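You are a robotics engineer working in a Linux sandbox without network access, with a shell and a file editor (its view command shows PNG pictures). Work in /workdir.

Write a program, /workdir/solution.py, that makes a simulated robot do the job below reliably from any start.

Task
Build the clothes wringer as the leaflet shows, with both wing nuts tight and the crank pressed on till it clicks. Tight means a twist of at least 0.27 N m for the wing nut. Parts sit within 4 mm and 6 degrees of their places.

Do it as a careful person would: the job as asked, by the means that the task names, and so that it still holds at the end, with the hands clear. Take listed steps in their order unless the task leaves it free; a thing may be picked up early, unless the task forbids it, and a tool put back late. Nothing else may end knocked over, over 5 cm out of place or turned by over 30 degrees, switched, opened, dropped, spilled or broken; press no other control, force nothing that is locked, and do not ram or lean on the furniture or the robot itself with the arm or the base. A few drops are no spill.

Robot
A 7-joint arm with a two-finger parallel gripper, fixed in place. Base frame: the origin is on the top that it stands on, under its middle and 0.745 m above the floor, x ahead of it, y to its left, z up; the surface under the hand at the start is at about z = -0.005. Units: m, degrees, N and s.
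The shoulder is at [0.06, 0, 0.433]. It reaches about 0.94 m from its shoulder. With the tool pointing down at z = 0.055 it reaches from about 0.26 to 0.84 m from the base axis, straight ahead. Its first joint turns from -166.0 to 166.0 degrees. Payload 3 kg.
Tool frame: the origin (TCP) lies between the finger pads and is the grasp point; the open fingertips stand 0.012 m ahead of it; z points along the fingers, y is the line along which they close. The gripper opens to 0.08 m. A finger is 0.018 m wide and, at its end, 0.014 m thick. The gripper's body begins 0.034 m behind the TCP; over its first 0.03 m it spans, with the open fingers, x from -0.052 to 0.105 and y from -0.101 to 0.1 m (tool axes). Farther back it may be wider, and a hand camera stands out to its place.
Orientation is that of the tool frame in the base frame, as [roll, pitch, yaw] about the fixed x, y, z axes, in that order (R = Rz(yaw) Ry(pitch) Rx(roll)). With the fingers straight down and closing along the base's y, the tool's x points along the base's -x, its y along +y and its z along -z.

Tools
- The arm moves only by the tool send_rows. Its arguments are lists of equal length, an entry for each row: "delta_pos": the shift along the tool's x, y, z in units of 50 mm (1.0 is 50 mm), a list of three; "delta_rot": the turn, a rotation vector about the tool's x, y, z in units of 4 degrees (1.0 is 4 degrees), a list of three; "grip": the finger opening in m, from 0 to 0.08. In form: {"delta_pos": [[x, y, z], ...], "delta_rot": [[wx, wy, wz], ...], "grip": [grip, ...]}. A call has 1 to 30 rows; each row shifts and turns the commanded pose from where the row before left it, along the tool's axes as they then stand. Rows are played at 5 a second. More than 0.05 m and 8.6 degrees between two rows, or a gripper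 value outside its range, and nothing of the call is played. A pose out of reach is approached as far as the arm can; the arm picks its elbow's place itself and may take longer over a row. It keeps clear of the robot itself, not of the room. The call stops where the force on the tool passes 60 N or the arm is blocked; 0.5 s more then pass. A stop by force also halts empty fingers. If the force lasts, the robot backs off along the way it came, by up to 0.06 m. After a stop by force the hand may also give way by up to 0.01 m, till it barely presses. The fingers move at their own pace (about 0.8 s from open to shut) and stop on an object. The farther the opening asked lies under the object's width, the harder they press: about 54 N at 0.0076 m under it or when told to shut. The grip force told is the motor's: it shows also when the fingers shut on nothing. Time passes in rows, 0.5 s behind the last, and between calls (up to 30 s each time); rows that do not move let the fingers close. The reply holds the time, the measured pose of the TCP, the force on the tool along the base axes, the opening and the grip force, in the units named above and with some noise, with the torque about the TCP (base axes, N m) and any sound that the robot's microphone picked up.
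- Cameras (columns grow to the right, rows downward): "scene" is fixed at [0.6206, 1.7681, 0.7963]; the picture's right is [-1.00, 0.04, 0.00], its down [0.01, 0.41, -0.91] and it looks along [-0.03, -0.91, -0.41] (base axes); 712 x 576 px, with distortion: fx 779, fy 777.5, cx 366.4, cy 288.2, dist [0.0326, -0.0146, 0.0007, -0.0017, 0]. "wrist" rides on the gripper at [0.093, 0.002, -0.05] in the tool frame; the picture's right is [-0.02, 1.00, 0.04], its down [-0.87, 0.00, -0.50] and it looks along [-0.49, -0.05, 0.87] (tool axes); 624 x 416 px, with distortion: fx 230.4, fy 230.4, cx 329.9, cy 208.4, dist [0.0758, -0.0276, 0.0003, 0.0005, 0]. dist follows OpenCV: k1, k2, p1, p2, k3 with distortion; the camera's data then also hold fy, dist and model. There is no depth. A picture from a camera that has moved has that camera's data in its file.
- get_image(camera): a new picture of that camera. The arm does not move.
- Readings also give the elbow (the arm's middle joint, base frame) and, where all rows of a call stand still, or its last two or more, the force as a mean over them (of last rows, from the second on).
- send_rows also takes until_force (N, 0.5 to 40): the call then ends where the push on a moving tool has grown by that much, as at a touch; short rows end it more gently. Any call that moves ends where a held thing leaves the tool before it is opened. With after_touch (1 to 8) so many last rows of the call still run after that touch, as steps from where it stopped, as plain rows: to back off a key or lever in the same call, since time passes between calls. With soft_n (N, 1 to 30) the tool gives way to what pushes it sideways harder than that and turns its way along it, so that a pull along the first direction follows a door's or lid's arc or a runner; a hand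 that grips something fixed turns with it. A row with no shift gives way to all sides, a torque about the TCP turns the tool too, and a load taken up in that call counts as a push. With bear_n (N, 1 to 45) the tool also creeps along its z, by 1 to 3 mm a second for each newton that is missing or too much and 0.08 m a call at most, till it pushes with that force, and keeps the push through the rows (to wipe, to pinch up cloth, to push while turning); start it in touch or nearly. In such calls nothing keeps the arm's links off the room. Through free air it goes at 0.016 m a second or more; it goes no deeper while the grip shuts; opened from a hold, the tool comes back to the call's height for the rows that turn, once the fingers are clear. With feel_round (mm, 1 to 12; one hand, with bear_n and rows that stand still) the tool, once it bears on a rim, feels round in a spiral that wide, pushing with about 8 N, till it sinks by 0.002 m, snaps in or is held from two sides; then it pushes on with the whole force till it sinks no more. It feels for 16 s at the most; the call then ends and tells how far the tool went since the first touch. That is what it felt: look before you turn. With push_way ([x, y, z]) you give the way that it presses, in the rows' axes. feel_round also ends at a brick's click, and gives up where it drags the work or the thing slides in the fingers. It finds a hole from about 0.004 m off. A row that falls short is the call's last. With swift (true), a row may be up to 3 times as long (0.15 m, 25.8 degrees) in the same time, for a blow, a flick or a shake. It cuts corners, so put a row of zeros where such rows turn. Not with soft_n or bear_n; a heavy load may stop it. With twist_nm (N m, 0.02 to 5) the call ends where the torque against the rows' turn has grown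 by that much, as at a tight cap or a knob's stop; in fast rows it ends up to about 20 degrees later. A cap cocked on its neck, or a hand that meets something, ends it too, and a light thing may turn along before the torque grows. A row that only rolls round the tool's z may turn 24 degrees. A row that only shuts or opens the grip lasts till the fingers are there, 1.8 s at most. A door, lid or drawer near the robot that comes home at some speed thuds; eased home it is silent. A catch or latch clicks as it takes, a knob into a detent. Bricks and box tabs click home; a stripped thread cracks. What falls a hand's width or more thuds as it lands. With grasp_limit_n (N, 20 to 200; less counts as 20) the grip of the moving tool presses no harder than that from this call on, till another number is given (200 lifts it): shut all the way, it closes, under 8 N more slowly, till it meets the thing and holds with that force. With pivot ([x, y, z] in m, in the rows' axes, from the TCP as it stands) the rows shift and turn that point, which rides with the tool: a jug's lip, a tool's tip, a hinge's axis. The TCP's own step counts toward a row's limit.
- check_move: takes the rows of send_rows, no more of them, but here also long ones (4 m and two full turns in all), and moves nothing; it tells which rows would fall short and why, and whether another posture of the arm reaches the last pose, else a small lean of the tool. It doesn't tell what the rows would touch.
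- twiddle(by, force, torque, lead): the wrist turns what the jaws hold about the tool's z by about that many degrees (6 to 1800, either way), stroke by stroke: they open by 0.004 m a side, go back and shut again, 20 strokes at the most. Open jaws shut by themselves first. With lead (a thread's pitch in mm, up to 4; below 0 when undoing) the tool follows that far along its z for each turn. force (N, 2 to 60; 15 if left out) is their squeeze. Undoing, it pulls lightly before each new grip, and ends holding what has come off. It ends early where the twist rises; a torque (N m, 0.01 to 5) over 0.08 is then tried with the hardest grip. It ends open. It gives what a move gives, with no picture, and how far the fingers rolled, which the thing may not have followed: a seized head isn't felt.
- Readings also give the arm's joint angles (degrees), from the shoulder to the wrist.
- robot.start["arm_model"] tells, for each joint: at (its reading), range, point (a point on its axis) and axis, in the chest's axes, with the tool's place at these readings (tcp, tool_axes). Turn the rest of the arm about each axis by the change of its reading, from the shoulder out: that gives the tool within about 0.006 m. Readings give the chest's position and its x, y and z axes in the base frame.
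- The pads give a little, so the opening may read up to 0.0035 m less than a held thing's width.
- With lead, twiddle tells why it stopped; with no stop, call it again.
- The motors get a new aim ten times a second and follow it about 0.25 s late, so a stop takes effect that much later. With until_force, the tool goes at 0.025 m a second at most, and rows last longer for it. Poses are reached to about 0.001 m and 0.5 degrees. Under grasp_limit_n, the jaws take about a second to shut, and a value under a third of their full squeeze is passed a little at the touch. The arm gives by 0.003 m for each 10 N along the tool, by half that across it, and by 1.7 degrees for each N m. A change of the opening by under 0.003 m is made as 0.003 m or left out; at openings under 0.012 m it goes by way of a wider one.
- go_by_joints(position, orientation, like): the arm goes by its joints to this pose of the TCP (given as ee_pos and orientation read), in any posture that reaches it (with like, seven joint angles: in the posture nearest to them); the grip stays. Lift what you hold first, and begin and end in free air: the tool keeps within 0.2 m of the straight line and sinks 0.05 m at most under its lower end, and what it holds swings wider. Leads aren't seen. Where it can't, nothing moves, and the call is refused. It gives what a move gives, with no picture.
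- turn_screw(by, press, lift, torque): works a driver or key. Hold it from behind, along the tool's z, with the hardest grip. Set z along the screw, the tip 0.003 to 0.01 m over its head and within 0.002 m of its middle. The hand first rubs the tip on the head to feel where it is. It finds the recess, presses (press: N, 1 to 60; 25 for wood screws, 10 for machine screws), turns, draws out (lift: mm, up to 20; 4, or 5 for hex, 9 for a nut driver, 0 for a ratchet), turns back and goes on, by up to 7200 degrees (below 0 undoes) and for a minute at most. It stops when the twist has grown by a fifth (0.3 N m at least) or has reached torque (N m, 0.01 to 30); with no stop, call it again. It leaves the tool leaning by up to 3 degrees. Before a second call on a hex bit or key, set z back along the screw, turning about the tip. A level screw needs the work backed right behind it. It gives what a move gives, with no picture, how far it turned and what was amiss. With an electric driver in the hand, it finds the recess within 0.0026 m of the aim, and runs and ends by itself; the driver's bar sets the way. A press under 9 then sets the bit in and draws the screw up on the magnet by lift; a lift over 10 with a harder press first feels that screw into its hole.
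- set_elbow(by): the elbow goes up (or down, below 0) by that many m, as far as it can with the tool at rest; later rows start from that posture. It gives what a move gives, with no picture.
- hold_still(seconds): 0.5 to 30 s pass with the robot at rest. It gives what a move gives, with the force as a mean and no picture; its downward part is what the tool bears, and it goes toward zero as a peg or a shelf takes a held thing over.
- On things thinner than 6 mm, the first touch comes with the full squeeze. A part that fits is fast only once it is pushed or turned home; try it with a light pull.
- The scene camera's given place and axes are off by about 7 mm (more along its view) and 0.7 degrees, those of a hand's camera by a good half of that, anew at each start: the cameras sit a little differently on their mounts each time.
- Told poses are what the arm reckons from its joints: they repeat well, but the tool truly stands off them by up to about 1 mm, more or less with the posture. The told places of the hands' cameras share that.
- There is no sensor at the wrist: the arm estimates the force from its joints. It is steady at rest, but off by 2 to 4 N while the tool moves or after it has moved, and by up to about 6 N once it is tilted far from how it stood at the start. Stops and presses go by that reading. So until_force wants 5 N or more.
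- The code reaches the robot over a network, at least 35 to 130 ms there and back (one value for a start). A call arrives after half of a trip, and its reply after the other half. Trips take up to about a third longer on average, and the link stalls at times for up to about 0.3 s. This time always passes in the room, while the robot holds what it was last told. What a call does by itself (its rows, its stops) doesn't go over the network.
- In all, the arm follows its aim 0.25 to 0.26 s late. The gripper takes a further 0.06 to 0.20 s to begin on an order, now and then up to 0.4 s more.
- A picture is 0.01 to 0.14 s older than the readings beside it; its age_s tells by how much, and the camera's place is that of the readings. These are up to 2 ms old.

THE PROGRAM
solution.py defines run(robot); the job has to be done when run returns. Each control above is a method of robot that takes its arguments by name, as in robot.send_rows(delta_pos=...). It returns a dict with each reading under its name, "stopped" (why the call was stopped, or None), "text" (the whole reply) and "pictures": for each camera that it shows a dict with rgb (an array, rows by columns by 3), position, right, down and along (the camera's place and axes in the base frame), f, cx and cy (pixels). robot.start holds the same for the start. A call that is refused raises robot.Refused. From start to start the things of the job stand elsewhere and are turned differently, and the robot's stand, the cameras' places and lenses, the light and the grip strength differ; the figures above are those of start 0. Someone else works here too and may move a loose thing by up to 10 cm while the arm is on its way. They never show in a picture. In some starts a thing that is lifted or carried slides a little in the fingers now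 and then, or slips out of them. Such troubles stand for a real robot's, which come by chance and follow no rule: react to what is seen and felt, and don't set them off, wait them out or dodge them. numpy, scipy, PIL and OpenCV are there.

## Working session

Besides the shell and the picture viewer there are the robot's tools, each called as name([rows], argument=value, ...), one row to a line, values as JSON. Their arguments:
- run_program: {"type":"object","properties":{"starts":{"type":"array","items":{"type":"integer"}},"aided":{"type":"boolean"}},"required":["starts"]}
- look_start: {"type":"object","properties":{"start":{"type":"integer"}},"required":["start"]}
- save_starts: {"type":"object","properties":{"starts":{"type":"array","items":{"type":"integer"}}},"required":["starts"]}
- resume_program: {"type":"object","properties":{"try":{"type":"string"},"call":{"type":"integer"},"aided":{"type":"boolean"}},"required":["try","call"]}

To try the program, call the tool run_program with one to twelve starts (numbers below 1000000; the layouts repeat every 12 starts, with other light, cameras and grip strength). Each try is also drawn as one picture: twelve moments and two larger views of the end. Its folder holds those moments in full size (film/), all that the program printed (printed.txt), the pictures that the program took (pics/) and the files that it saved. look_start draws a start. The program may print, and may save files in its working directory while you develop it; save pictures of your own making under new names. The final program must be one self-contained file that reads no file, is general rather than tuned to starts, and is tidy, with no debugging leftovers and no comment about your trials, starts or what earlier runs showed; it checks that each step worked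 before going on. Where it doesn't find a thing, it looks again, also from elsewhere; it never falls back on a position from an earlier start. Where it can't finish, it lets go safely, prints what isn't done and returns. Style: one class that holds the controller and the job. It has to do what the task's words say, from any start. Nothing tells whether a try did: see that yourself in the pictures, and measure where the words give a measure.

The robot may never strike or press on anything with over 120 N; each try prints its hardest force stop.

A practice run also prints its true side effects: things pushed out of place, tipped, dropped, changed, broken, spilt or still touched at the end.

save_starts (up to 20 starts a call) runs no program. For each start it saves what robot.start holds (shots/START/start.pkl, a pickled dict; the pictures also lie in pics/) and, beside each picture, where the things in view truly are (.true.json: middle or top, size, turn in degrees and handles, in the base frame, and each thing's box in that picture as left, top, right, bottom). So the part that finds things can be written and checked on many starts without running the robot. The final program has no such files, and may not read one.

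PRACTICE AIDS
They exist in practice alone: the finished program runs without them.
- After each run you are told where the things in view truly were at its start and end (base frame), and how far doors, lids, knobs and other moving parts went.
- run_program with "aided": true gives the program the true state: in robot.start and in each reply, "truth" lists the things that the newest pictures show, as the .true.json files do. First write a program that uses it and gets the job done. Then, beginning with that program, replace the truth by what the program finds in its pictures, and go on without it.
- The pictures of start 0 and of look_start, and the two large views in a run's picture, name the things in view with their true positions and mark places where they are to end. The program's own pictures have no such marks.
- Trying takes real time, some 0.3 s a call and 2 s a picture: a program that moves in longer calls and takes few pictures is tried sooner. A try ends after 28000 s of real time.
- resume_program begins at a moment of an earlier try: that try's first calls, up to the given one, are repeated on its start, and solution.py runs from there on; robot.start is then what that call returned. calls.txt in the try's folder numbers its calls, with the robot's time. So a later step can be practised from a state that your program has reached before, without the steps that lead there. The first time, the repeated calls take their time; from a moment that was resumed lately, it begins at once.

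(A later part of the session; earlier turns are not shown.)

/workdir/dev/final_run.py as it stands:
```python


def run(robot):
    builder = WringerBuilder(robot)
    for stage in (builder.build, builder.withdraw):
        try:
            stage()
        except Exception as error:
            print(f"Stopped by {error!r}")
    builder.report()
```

View /workdir/runs/044_start71/film.png

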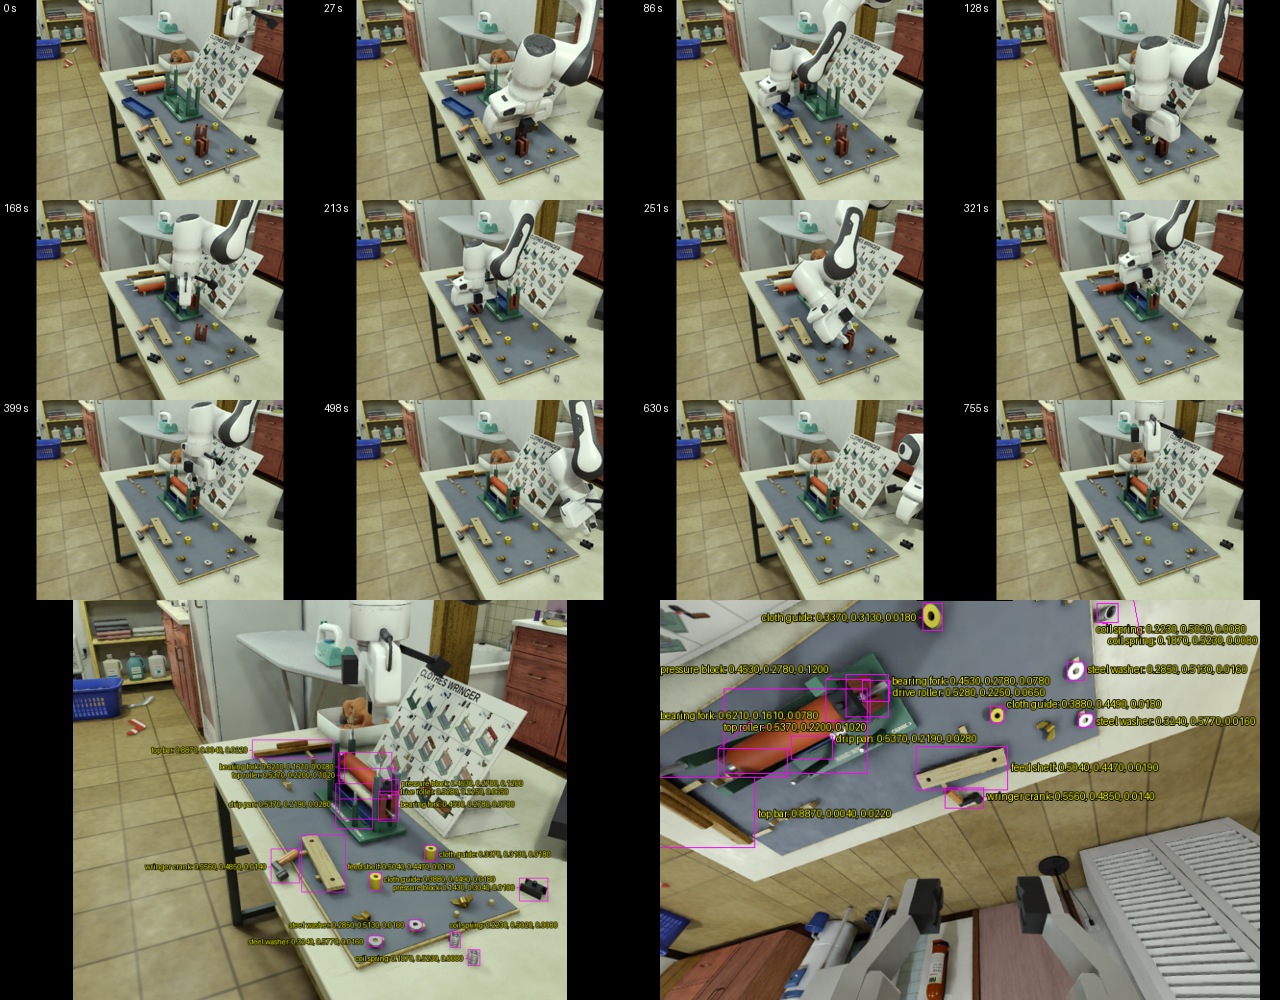

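```bash
cd /workdir && ls && wc -l src/*.py dev/*.py && cat mk.sh final.sh
```

```text
bak
dev
final.sh
mk.sh
pics
runs
shots
solution.py
src
start0
v
   191 src/a_geom.py
   127 src/b_shapes.py
   185 src/b_tkinds.py
   234 src/c_vision.py
   107 src/d_find.py
   152 src/e_arm.py
   293 src/f_see.py
   283 src/g_plan.py
   438 src/h_act.py
   107 dev/L.py
    89 dev/base.py
    54 dev/cal.py
    12 dev/d_bar.py
    21 dev/d_frame.py
    13 dev/d_hand.py
    16 dev/d_mat.py
    31 dev/d_pad.py
    64 dev/d_parts.py
    14 dev/d_ped.py
    79 dev/devlib.py
    52 dev/dims.py
    15 dev/e1.py
     8 dev/e2.py
     7 dev/ed.py
    10 dev/final_run.py
    12 dev/ld.py
    13 dev/mont.py
    15 dev/nu.py
    22 dev/run_drop.py
    15 dev/run_main.py
     9 dev/run_x.py
    14 dev/sl.py
    17 dev/t.py
    18 dev/t_cal.py
    33 dev/t_cal2.py
    21 dev/t_conf.py
    10 dev/t_find.py
    12 dev/t_find0.py
    18 dev/t_hold.py
     6 dev/t_pan.py
    21 dev/t_plan.py
    13 dev/t_seek.py
    17 dev/t_sf.py
    17 dev/t_sl2.py
     5 dev/t_stat.py
    18 dev/t_sv.py
    17 dev/takes.py
     8 dev/tiles.py
  2953 total
#!/bin/bash
# mk.sh [run file] [resume state]
cd /workdir; cat src/*.py dev/devlib.py dev/${1:-run_main}.py > solution.py; [ -n "$2" ] && ls /workdir/runs/$2/states/$(printf %04d $3).pkl > dev/resume.txt; python -c "import ast;ast.parse(open('solution.py').read())"
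#!/bin/bash
cd /workdir; cat src/*.py dev/final_run.py | grep -v '# DEV$' > solution.py; python -c "import ast;ast.parse(open('solution.py').read())"; grep -n "log(\"\|DEV\|show(" solution.py; wc -l solution.py; awk 'length>130' solution.py | wc -l
```

```bash
cd /workdir && cat src/a_geom.py src/b_shapes.py src/b_tkinds.py
```

```text
"""Builds the hand clothes wringer from its kit, step by step as its leaflet shows."""
from types import SimpleNamespace as Record

import cv2
import numpy as np
from scipy import ndimage
from scipy.sparse import csr_matrix
from scipy.sparse.csgraph import dijkstra
from scipy.spatial import ConvexHull
from scipy.spatial.transform import Rotation

MM = 0.001
LET_GO = 5 * MM  # how much wider than a part the fingers open to let it go
FREE_AIR = 14 * MM  # the room that the hand keeps when it moves quickly
SEEN = 0.27  # the share of its edges that the pictures must bear out for a part to count as there
TIGHT = 0.52  # the twist that a wing nut gets (N m), well over the 0.27 asked for
EX, EY, EZ = np.eye(3)
LEVEL = (np.eye(3), (20, 20, 0.1, 0.02, 0.02, 20))  # the freedom of a thing that slides on a level top


# ---------------------------------------------------------------- poses

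def unit(v):
    v = np.asarray(v, float)
    return v / (np.sqrt((v * v).sum(-1, keepdims=True)) + 1e-12)


def norm(v):
    return float(np.linalg.norm(v))


def dot(a, b):
    return (a * b).sum(-1)


def cross(a, b):
    return np.array([a[1] * b[2] - a[2] * b[1], a[2] * b[0] - a[0] * b[2], a[0] * b[1] - a[1] * b[0]])


def rotation(vector):
    return cv2.Rodrigues(np.array(vector, float))[0]


def rotvec(matrix):
    return Rotation.from_matrix(matrix[:3, :3]).as_rotvec()


def pose(axes, place):
    T = np.eye(4)
    T[:3, :3], T[:3, 3] = axes, place
    return T


def shift(vector):
    return pose(np.eye(3), vector)


def raised(T, height):
    return shift(EZ * height) @ T


def at_mm(x, y, z):
    return shift(np.array([x, y, z]) * MM)


def turn(axis, degrees):
    return pose(rotation(unit(axis) * np.radians(degrees)), 0)


def inverse(T):
    return pose(T[:3, :3].T, -T[:3, 3] @ T[:3, :3])


def apply(T, points):
    return np.asarray(points, float) @ T[:3, :3].T + T[:3, 3]


def about(point, T):
    """The turn T, made about a point instead of the origin."""
    return shift(point) @ T @ shift(-np.asarray(point))


def angle(a, b):
    return float(np.degrees(np.arctan2(norm(cross(a, b)), a @ b)))


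def turn_between(A, B):
    return float(np.degrees(np.arccos(np.clip((np.sum(A[:3, :3] * B[:3, :3]) - 1) / 2, -1, 1))))


def rounded(T):
    """A pose as finely as the robot keeps it, so that rows add up without drift."""
    return pose(T[:3, :3], T[:3, 3].round(4))


def swing(a, b):
    """The shortest turn that takes direction a to direction b."""
    axis = cross(a, b)
    return turn(axis if norm(axis) > 1e-9 else cross(a, EX + EY / 3), angle(a, b))


# ---------------------------------------------------------------- solids: unions of convex pieces

def box(x0, x1, y0, y1, z0, z1):
    return np.array([[x, y, z] for x in (x0, x1) for y in (y0, y1) for z in (z0, z1)], float)


def circle(radius, z, x=0.0, y=0.0, sides=20):
    a = (np.arange(sides) + 0.5) * 2 * np.pi / sides
    r = radius * (1 + 2.5 / sides ** 2)
    return np.c_[x + r * np.cos(a), y + r * np.sin(a), np.full(sides, float(z))]


def rod(radius, z0, z1, x=0.0, y=0.0, sides=20):
    return np.vstack([circle(radius, z, x, y, sides) for z in (z0, z1)])


def solid(pieces, holes=(), step=2.5, scale=1.0):
    """A solid from the corners of its pieces and the rims of its holes (mm), with points along its edges."""
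    planes, edges, count = [], [], 0
    for corners in pieces:
        hull = ConvexHull(corners)
        faces = hull.equations
        planes.append(faces[np.unique(faces.round(4) + 0.0, axis=0, return_index=True)[1]])
        for f, (triangle, beside) in enumerate(zip(hull.simplices + count, hull.neighbors)):
            for k, g in enumerate(beside):
                if f < g and faces[f, :3] @ faces[g, :3] < 0.9999:
                    edges.append((triangle[k - 1], triangle[k - 2], faces[f, :3], faces[g, :3], False))
        count += len(corners)
    for rim, normal in holes:
        edges += [(count + k, count + (k + 1) % len(rim), normal, normal, True) for k in range(len(rim))]
        count += len(rim)
    corners = np.vstack(list(pieces) + [rim for rim, _ in holes])
    first, second, left, right, drawn = (np.array(column) for column in zip(*edges))
    counts = np.maximum(1, np.round(np.linalg.norm(corners[second] - corners[first], axis=1) / step)).astype(int)
    edge = np.repeat(np.arange(len(edges)), counts)
    share = np.concatenate([(np.arange(n) + 0.5) / n for n in counts])[:, None]
    size = scale * MM
    a, b = corners[first[edge]] * size, corners[second[edge]] * size
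    points, along, left, right = a + (b - a) * share, unit(b - a), left[edge], right[edge]
    s = Record(planes=np.vstack(planes) * [1, 1, 1, size], corners=np.vstack(pieces) * size,
               pieces=[p * size for p in pieces], starts=np.cumsum([0] + [len(p) for p in planes[:-1]]))
    s.middle, s.half = (s.corners.min(0) + s.corners.max(0)) / 2, np.ptp(s.corners, axis=0) / 2
    s.radius, s.pattern = np.linalg.norm(s.corners - s.middle, axis=1).max(), None
    filled = sum(distance(s, points + 0.2 * MM * (np.cos(t) * left + np.sin(t) * np.cross(along, left))) < 0
                 for t in (np.arange(16) + 0.5) * np.pi / 8)
    smooth = (np.sum(left * right, 1) > 0.85) & ~drawn[edge]
    keep = drawn[edge] | np.where(smooth, filled <= 8, (filled != 8) & (filled < 15))
    s.points, s.along, s.left, s.right, s.smooth = (v[keep] for v in (points, along, left, right, smooth))
    s.src = (first[edge][keep], second[edge][keep], share[keep])  # DEV
    return s


def distance(s, points):
    """Signed distance of points from a solid, a little short of the truth near its edges."""
    heights = s.planes[:, :3] @ points.T + s.planes[:, 3:]
    return np.min([h.max(0) for h in np.split(heights, s.starts[1:])], axis=0)


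def gap(a, b, limit):
    """The distance between two (solid, pose) pairs, where it is under the limit."""
    least = limit
    for (s, S), (t, T) in ((a, b), (b, a)):
        relative = inverse(S) @ T
        if np.any(np.abs(apply(relative, t.middle) - s.middle) > s.half + t.radius + limit):
            return limit
        points = apply(relative, t.points)
        points = points[np.all(np.abs(points - s.middle) < s.half + limit, axis=1)]
        if len(points):
            least = min(least, distance(s, points).min())
    return least


def hidden(s, points, eye, slack=0.3 * MM):
    """Which of the points the solid hides from the eye (all in the solid's axes)."""
    planes = s.planes.astype(np.float32)
    near = planes[:, :3] @ points.T.astype(np.float32) + (planes[:, 3:] + np.float32(slack))
    far = (planes[:, :3] @ eye + planes[:, 3] + slack).astype(np.float32)[:, None]
    crossing = near / (near - far + np.float32(1e-12))
    enter = np.where(near > 0, np.where(far > 0, 2, crossing), 0)
    leave = np.where((far > 0) & (near <= 0), crossing, 1)
    cuts = s.starts[1:]
    return np.any([a.max(0) < b.min(0) for a, b in zip(np.split(enter, cuts), np.split(leave, cuts))], axis=0)


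def edges_seen(s, eye):
    """Indices of the edge points of a solid that show from the eye (in the solid's axes)."""
    sight = eye - s.points
    left, right = np.sum(sight * s.left, 1) > 0, np.sum(sight * s.right, 1) > 0
    index = np.flatnonzero(np.where(s.smooth, left ^ right, left | right))
    return index[~hidden(s, s.points[index], eye)]


# ---------------------------------------------------------------- the kit (mm, at the nominal size)
# The frame's axes: x runs to the crank end, y to the back, z up from the board that it stands on.

SIDES = (1, -1)
POST_X, POST_TOP, SILL_TOP = 103.15, 139.3, 41.0
STUD_Y, STUD_TOP = 21.0, 167.2
PIN_X, PIN_Y, PIN_FOOT, PIN_TOP = 66.9, -52.35, 64.45, 91.9
ROLLER_RADIUS, SHAFT_RADIUS, DRIVE_END = 19.15, 4.7, 137.5
BAR_THICK = 11.4
BOARD_TOP, BOARD_X, BOARD_Y = -0.5, (-411.2, 411.2), (-220.0, 96.0)
TABLE_TOP, BATTEN_TOP = -10.0, 7.4
SHELF_REST = (152.5, -176.6, BATTEN_TOP)


def frame_shape():
    pieces = [box(-125.6, 125.6, -71.3, 42.7, 3, 10.2)]
    for s in SIDES:
        pieces += [box(s * 95.95, s * 110.3, t * 14.65, t * 27.2, 10.2, POST_TOP) for t in SIDES]
        pieces += [box(s * 95.95, s * 110.3, -14.65, 14.65, 10.2, SILL_TOP),
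                   rod(3.7, POST_TOP, STUD_TOP, s * POST_X, -s * STUD_Y, 12),
                   rod(6.1, 10.2, PIN_FOOT, s * PIN_X, PIN_Y, 12), rod(3.5, PIN_FOOT, PIN_TOP, s * PIN_X, PIN_Y, 12)]
    return pieces, []


def rests_shape():
    """The battens, chocks and pegs on the kit's board."""
    spots = [(-357.7, 9.7, 28.4, 4.9), (-357.7, -133.1, 28.4, 4.9), (109.6, -176.6, 4.7, 20.7), (195.5, -176.6, 4.7, 20.7),
             (193.6, -109.8, 5.5, 9.4), (381.9, -95.7, 3.7, 13.3), (381.9, -171.7, 3.7, 13.3)]
    chocks = [box(x + a, x + b, y - 6, y + 6, BOARD_TOP, top) for x in (-198.5, -270.1) for y in (-4.8, -119.6)
              for a, b, top in ((-26, -21.9, 17.8), (-21.9, 21.9, 3), (21.9, 26, 17.8))]
    return (chocks + [box(x - a, x + a, y - b, y + b, BOARD_TOP, BATTEN_TOP) for x, y, a, b in spots]
            + [rod(3.7, BOARD_TOP, 10.5, 381.9, y, 12) for y in (54, -19.4)]), []


def pan_shape():
    walls = [box(-91.3, 91.3, s * 24.3, s * 26.8, 0, 20.8) for s in SIDES]
    ends = [box(s * 88.8, s * 91.3, -24.3, 24.3, 0, 20.8) for s in SIDES]
    return walls + ends + [box(-88.8, 88.8, -24.3, 24.3, 0, 2.9)], []


def flanges(height):
    return [box(t * 8.37, t * 11.8, s * 13.65, s * 19.8, 0, height) for s in SIDES for t in SIDES]


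def fork_shape():
    prongs = [box(-11.8, 11.8, s * 5.42, s * 13.65, 0, 60.3) for s in SIDES]
    return prongs + flanges(60.3) + [box(-11.8, 11.8, -5.42, 5.42, 0, 12)], []


def roller_shape(end):
    return [rod(ROLLER_RADIUS, -88.2, 88.2, sides=28), rod(SHAFT_RADIUS, 88.2, end, sides=12),
            rod(SHAFT_RADIUS, -118.2, -88.2, sides=12)], []


def block_shape():
    return [box(-11.8, 11.8, -13.65, 13.65, 0, 14.3), rod(3.6, 14.3, 23, sides=12)] + flanges(14.3), []


def tube_shape(radius, bore, height):
    return [rod(radius, 0, height)], [(circle(bore, height, sides=16), EZ), (circle(bore, 0, sides=16), -EZ)]


def bar_shape():
    holes = [(circle(4.0, z, s * POST_X, -s * STUD_Y, 12), n) for s in SIDES for z, n in ((BAR_THICK, EZ), (0, -EZ))]
    handle = np.vstack([box(-46.5, 46.5, -8.1, 8.1, BAR_THICK, 26.5), box(-44.5, 44.5, -6.1, 6.1, 28.4, 28.5)])
    return [box(-120.5, 120.5, -27.6, 27.6, 0, BAR_THICK), handle], holes


def nut_shape():
    wing = [(6.86, 2.54), (16.82, 8.75), (18.87, 19.9), (11.72, 20.66), (6.86, 12.05)]
    hub, holes = tube_shape(7.46, 4.1, 12.54)
    return hub + [np.array([[s * x, y, z] for x, z in wing for y in (-1.45, 1.45)]) for s in SIDES], holes


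def shelf_shape():
    holes = [(circle(4.2, z, s * PIN_X, 0, 12), n) for s in SIDES for z, n in ((8.4, EZ), (0, -EZ))]
    return [box(-87.9, 87.9, -17.15, 17.15, 0, 8.4)], holes


def crank_shape():
    return ([rod(9.7, 0, 18.9), box(6, 44, -6.1, 6.1, 8.6, 18.9), rod(8.37, 18.9, 63.8, 37)],
            [(circle(5, 0, sides=12), -EZ)])


def finger_shape():
    """A shut finger in tool axes: the tip with its pad, the slanted shank and the root."""
    return [box(-8.7, 8.7, 0, 14.5, -6, 12), box(-10.5, 10.5, 12, 26.4, -36, -23),
            np.vstack([box(-8.7, 8.7, 8, 15.5, -6.1, -6), box(-10.5, 10.5, 19, 26.4, -23, -22.9)])], []


def palm_shape(camera_place):
    """The rest of the hand in tool axes: body, the box on its back, the camera with its stalk, and the flange."""
    body = np.vstack([box(-17, 17, -97, 97, -35, -34), box(-20.5, 20.5, -103, 101, -44, -40),
                      box(-26, 26, -103, 101, -108, -100)])
    camera = np.vstack([apply(shift(place) @ turn(EY, -34), box(-13, 13, -14, 14, -23, 1))
                        for place in ([88, 0, -50], camera_place / MM)])
    stalk = np.vstack([box(28, 29, -5, 5, -102, -90), box(90, 91, -5, 5, -72, -60)])
    return [body, box(-52, -26, -16, 16, -84, -46), camera, stalk, rod(46, -250, -98, sides=10),
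            box(-36, 36, -100, 100, -148, -106)], []


def wrist_shape():
    """The wrist joint and the end of the forearm, which runs along z."""
    return [np.vstack([circle(radius, z, sides=8) for radius, z in ((66, -130), (66, 28), (34, 64))])], []


def robot_shape(margin):
    """The robot's plinth, with a margin round it, and its trunk, in the base frame."""
    plinth = np.vstack([rod(30 + margin, -20, 135, s * 152, t * 152, 12) for s in SIDES for t in SIDES])
    return [plinth, rod(115, 107, 520, 30, 0, 10)], []


def backdrop_shape():
    """The room that the leaflet and the laundry tub take behind the board, in the frame's axes."""
    leaflet = np.vstack([box(-350, 175, 112, 400, -20, -10), box(-350, 175, 260, 400, 269, 270)])
    return [leaflet, box(-750, -330, 105, 400, -20, 110)], []


def pad_marks(opening):
    """Points and directions along the sharp edges of the black finger pads, in tool axes."""
    lines = np.array([[(-8.3, 1.5, -6.0), (-8.3, 7, -6.0)], [(-7, 8.35, -6.0), (7, 8.35, -6.0)],
                      [(8.3, 9.66, -4), (8.3, 9.66, 6)], [(6.7, 2, 10.67), (6.7, 8.5, 10.67)],
                      [(-8.3, 0.07, -5), (-8.3, 0.07, 1)]]) * MM + EY * opening / 2
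    lines = np.vstack([lines, lines * [1, -1, 1]])
    return np.vstack([np.linspace(a, b, 8) for a, b in lines]), np.repeat(unit(lines[:, 1] - lines[:, 0]), 8, 0)


def kit(scale, hand):
    """The kinds of part. rests: which way is down, in the part's axes, and the turn after which it looks the same.

    A washer or a large part lies as its first rest tells, unless it has fallen.
    """
    upright, on_side, still = (-EZ, 180), (EX, 180), (-EZ, 1)
    table = {
        "pan": (1, "blue", pan_shape(), [upright, (EZ, 180), (EY, 360), (EX, 360)]),
        "top roller": (1, "red", roller_shape(118.2), [on_side]),
        "bar": (1, "brown", bar_shape(), [upright, (EY, 360), (unit([0, 0.61, 0.79]), 360)]),
        "drive roller": (1, "pale", roller_shape(DRIVE_END), [(EX, 360)]),
        "shelf": (1, "wood", shelf_shape(), [upright, (EY, 180)]),
        "fork": (2, "red", fork_shape(), [upright, (EX, 360), (EY, 360), (EZ, 180)]),
        "guide": (2, "yellow", tube_shape(10.43, 3.9, 22.8), [still, on_side]),
        "crank": (1, "black and brown", crank_shape(), [(unit([0.21, 0, -1]), 360), (EY, 360), (-EY, 360)]),
        "nut": (2, "brass", nut_shape(), [upright] + [(unit([x, 1, 0]), 360) for x in (0, 0.33, -0.33)]),
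        "block": (2, "black", block_shape(), [upright, (EX, 360), (EY, 360)]),
        "washer": (2, "steel and pale", tube_shape(10.6, 3.9, 3.0), [still, on_side]),
        "spring": (2, "steel", tube_shape(7.1, 4.9, 20.7), [still, on_side])}
    kinds = {}
    for name, (count, colour, shape, rests) in table.items():
        large = np.ptp(np.vstack(shape[0]), axis=0).max() > 100
        s = solid(*shape, step=4 if large else 2, scale=scale)
        clear = [grasp for grasp in grasps(name, scale)
                 if all(gap(piece, (s, np.eye(4)), MM) > 0.8 * MM for piece in hand(grasp.G, grasp.width + 12 * MM))]
        kinds[name] = Record(name=name, count=count, colour=colour, large=large, tube=rests[0] is still, solid=s,
                             rests=rests[:1] if large or name == "washer" else rests, falls=rests, grasps=clear, hunts=0)
    coils = [(circle(6.2, z), side * EZ) for z in (6, 10.3, 14.7) for side in SIDES]
    kinds["spring"].solid.pattern = solid([rod(6.2, 2, 18.7)], coils, step=2, scale=scale)
    thin = kinds["washer"].solid
    thin.left = thin.right = np.sign(thin.points - thin.middle) * EZ
    return kinds


def grasps(name, scale):
    """The ways to hold a kind of part.

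    G is the tool's pose in the part's axes as the fingers close, and H once the part is lifted. fits: it may go into
    its seat so. firm: it sits in the fingers just so. grounded: the fingertips go down till they touch the table.
    """
    found = []

    def add(centre, closing, approach, width, depths, pitches, cost=0.0, roll=0.0, squares=False, **traits):
        base = pose(np.array([cross(closing, approach), closing, approach]).T, np.array(centre) * scale * MM)
        for rank, depth in enumerate(depths):
            for pitch in pitches:
                G, H = (base @ turn(EX, r) @ turn(EY, pitch) @ at_mm(0, 0, -depth) for r in (roll, 0 if squares else roll))
                found.append(Record(G=G, H=H, width=width * scale * MM, cost=cost + 0.4 * rank,
                                    **{"fits": True, "firm": True, "grounded": False, **traits}))

    def add_by_tips(point, under, closing, down, width, leans, cost, **traits):
        """Grasps in which the pads close on a given point with their lowest corners so far under it."""
        for lean in leans:
            tipped, level = turn(closing, lean)[:3, :3], cross(down, closing)
            lowest = point + under * (down + (level / np.tan(np.radians(2 * lean)) if lean else 0))
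            corner = 8.7 / scale * np.sign(lean) * (tipped @ level)
            add(lowest - corner, closing, tipped @ down, width, [12], [0], cost, fits=False, grounded=True, **traits)

    steep, slanted = (0, 8, -8, 16, -16, 24, -24, 31, -31), (38, -38, 45, -45, 52, -52, 60, -60)
    across = (75, -75, 90, -90, 110, -110)
    if name == "pan":
        for x in (0, 16, -16, 24, -24, 32, -32):
            add((x, 0, 15), EY, -EZ, 53.6, [6.5], steep[:3], abs(x) / 50)
        add((74, 0, 10.4), EY, -EZ, 53.6, [6], slanted + (120, -120, 128, -128, 135, -135), 2, fits=False)
        for side in SIDES:
            add((0, -20, 10.4), side * EZ, EY, 20.8, [3], steep[:5], 2, fits=False)
    elif "roller" in name:
        for z in (0, 14, -14, 26, -26):
            for side in SIDES:
                add((0, 0, z), side * EY, EX, 2 * ROLLER_RADIUS, [3], steep, abs(z) / 50)
    elif name == "fork":
        for y in (0, 11, -11):
            add((0, y, 54), EX, -EZ, 23.6, [4, 7], steep, abs(y) / 40)
        add((0, 0, 48), EX, -EZ, 23.6, [4], slanted, 0.5)
        add((0, 0, 48), EY, -EZ, 39.6, [4, 6], slanted, 1)
        for closing, width in ((EX, 23.6), (EY, 39.6)):
            add((0, 0, 30), closing, -EZ, width, [5], across, 1, fits=False)
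            add((0, 0, 12), closing, -EZ, width, [4], (128, -128, 135, -135, 142, -142, 180), 1, fits=False)
    elif name == "block":
        for y in (0, 6, -6, 11, -11):
            add((0, y, 9), EX, -EZ, 23.6, [5, 8], steep if y else steep + slanted, abs(y) / 40)
        add((0, 0, 8), EY, -EZ, 39.6, [5, 7], steep + slanted, 3)
        for closing, width in ((EX, 23.6), (EY, 39.6)):
            add((0, 0, 7), closing, -EZ, width, [6], across + (135, -135, 160, -160), 1, fits=False)
    elif name in ("spring", "guide"):
        width, depths = (15, [4, 7, 10, 12]) if name == "spring" else (20.9, [3, 7.5, 10])
        add((0, 0, 14), EY, -EZ, width, depths, steep + slanted)
        add((0, 0, 11), EY, -EZ, width, [7], across[:4], 1, fits=False)
        add((0, 0, 11), EZ, EX, 20.7 if name == "spring" else 22.8, [7], steep[:1], 3, fits=False)
    elif name == "washer":
        add((0, 0, 1.5), EY, -EZ, 21.2, [8, 9.5], steep[:3])
        add((0, 0, 1.5), EY, -EZ, 21.2, [12.5], steep[:1], 2, grounded=True)
        add_by_tips(EZ * 3, 1.5, EY, -EZ, 21.2, (10, -10, 20, -20, 30, -30), 3)
    elif name == "bar":
        for x in (0, 18, -18, 34, -34):
            add((x, 0, 22), EY, -EZ, 16.2, [6.5, 9], steep, abs(x) / 25)
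            for roll in (10, -10):
                add((x, 0, 22), EY, -EZ, 17.2, [9, 11, 13], steep, 2.5 + abs(x) / 25, roll, True, fits=False)
            for roll in (14, -14, 20, -20, 25, -25):
                _, closing, up = turn(EX, roll)[:3, :3].T
                edge = np.array([x, -27.6 * np.sign(roll), 17.5 * abs(closing[2]) / scale + 0.7])
                reach = (np.array([x, 8.1 * np.sign(roll), 26.5]) - edge) @ closing
                add_by_tips(edge + closing * reach / 2, 0, closing, -up, abs(reach), (0, 12, -12, 24, -24), abs(roll) / 3,
                            firm=False)
        for side in SIDES:
            for roll in (0, 18, -18, 26, -26):
                add((0, -20, 5.7), side * EZ, EY, 11.4 + abs(roll) / 8, [4], steep[:5], 2 + abs(roll) / 10, roll, True, fits=False)
        for x in (0, 62, -62, 82, -82, 102, -102):
            add((x, 0, 6), EY, -EZ, 55.2, [9, 13], steep[:1] + steep[3:] + slanted[:4], 2 + abs(x) / 25, fits=False)
    elif name == "nut":
        add((0, 0, 8), EY, -EZ, 14.9, [6], steep[:5])
        add((0, 0, 19), EX, -EZ, 37.7, [2], steep[:5], 1)
        for tips in unit([[x, y, 0] for x in SIDES for y in (0, 0.3, -0.3)]):
            for down in (cross(EZ, tips), cross(tips, EZ)):
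                add_by_tips(EZ * 18 + down * 4, 1.5, tips, down, 37.7 - 3 * abs(tips[1]), (0, 20, -20) + slanted[:6], 1)
    elif name == "shelf":
        for x in (0, 20, -20, 36, -36):
            for roll in (14, -14, 0):
                add((x, 0, 4.2), EY, -EZ, 35.3 if roll else 34.3, [7.5, 9.5], steep[:5], abs(x) / 25, roll)
        for x in (0, 35, -35, 58, -58, 78, -78):
            add_by_tips(np.array([x, 0, 5.7]), 4.2, EY, -EZ, 34.3, (0, 15, -15, 30, -30, 45, -45), 2 + abs(x) / 25)
            for side in SIDES:
                add((x, -11, 4.2), side * EZ, EY, 8.4, [4], steep[:5], 1 + abs(x) / 25, fits=False)
    elif name == "crank":
        for side in SIDES:
            add((0, 0, 12), side * EY, -EZ, 19.4, [3, 6], (24, 31, 38, 45, 52, -24, -31, -38, -45, -52))
            for closing in (EX, EY):
                add((37, 0, 50), side * closing, -EZ, 16.7, [4, 8], (0, 16, -16) + slanted + across, 1, fits=False)
            for up in SIDES:
                add((3, 0, 9.45), side * EZ, up * EY, 18.9, [4], (0, 16, -16), 2, fits=False)
    return found


def pinches(s, T):
    """Ways to pinch a part from above however it lies, deepest first. It may turn between the pads."""
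    points, found = apply(T, s.points), []
    flat = np.ptp(points[:, 2]) < 6 * MM
    for heading in range(0, 360, 15):
        for aside in (0, 5, -5):
            over = shift(points.mean(0)) @ turn(EZ, heading) @ turn(EY, 180) @ at_mm(aside, 0, 0)
            x, y, _ = apply(inverse(over), points).T
            low, high = (end(y[np.abs(x) < 10 * MM]) for end in (np.min, np.max))
            beside = [x[beyond] for beyond in (y < low - MM, y > high + MM) if beyond.any()]
            wedged = any(sides.min() < 0 < sides.max() for sides in beside)
            found += [Record(G=(G := inverse(T) @ over @ shift(EY * (low + high) / 2) @ turn(EY, pitch) @ at_mm(0, 0, -depth)),
                             H=G, width=high - low, cost=(depth / 7) ** 3 + abs(aside) / 5 + len(beside), fits=False,
                             firm=False, grounded=flat and depth > 10)
                      for pitch in (0, 20, -20, 38, -38) for depth in (5, 7.5, 10, 12.5) if high - low < 0.066 and not wedged]
    return sorted(found, key=lambda grasp: grasp.cost)


def lookalikes(kind, T):
    """The poses in which a part looks as it does at T; a round one that lies is turned with its x about down."""
    if not kind.tube and "roller" not in kind.name:
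        return [T] if kind.name == "crank" else [T, T @ turn(EZ, 180)]
    flip = about(kind.solid.middle, turn(EX, 180))
    if abs(T[2, 2]) > 0.7:
        return [(T if T[2, 2] > 0 else T @ flip) @ turn(EZ, a) for a in range(0, 360, 15)]
    T = T @ turn(EZ, np.degrees(np.arctan2(-T[2, 1], -T[2, 0])))
    return [P @ turn(EZ, a) for P in [T, T @ flip][:1 if kind.name == "drive roller" else 2] for a in (0, 10, -10, 20, -20)]


def unspun(kind, T, like):
    """The pose T, but for a round part without the turn about its own axis that sets it apart from the other pose."""
    if not kind.tube and "roller" not in kind.name:
        return T
    return pose(swing(like[:3, 2], T[:3, 2])[:3, :3] @ like[:3, :3], T[:3, 3])


def backward(T):
    """The way up for the tool at T that keeps to the plane of the pads."""
    return unit(EZ - T[:3, 1] * T[2, 1])


def outward(T):
    """The way along the pads that leads away from the robot's plinth, for a tool that stands beside it; else zero."""
    way = unit(T[:3, 3] * [1, 1, 0]) * (np.abs(T[:2, 3]).max() < 0.25)
    return way - T[:3, 1] * (T[:3, 1] @ way)


def backed(T, length):
    """The tool's pose on the way to or from a grasp, so far above it."""
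    return shift(backward(T) * length + outward(T) * max(0, length - 14 * MM)) @ T
```

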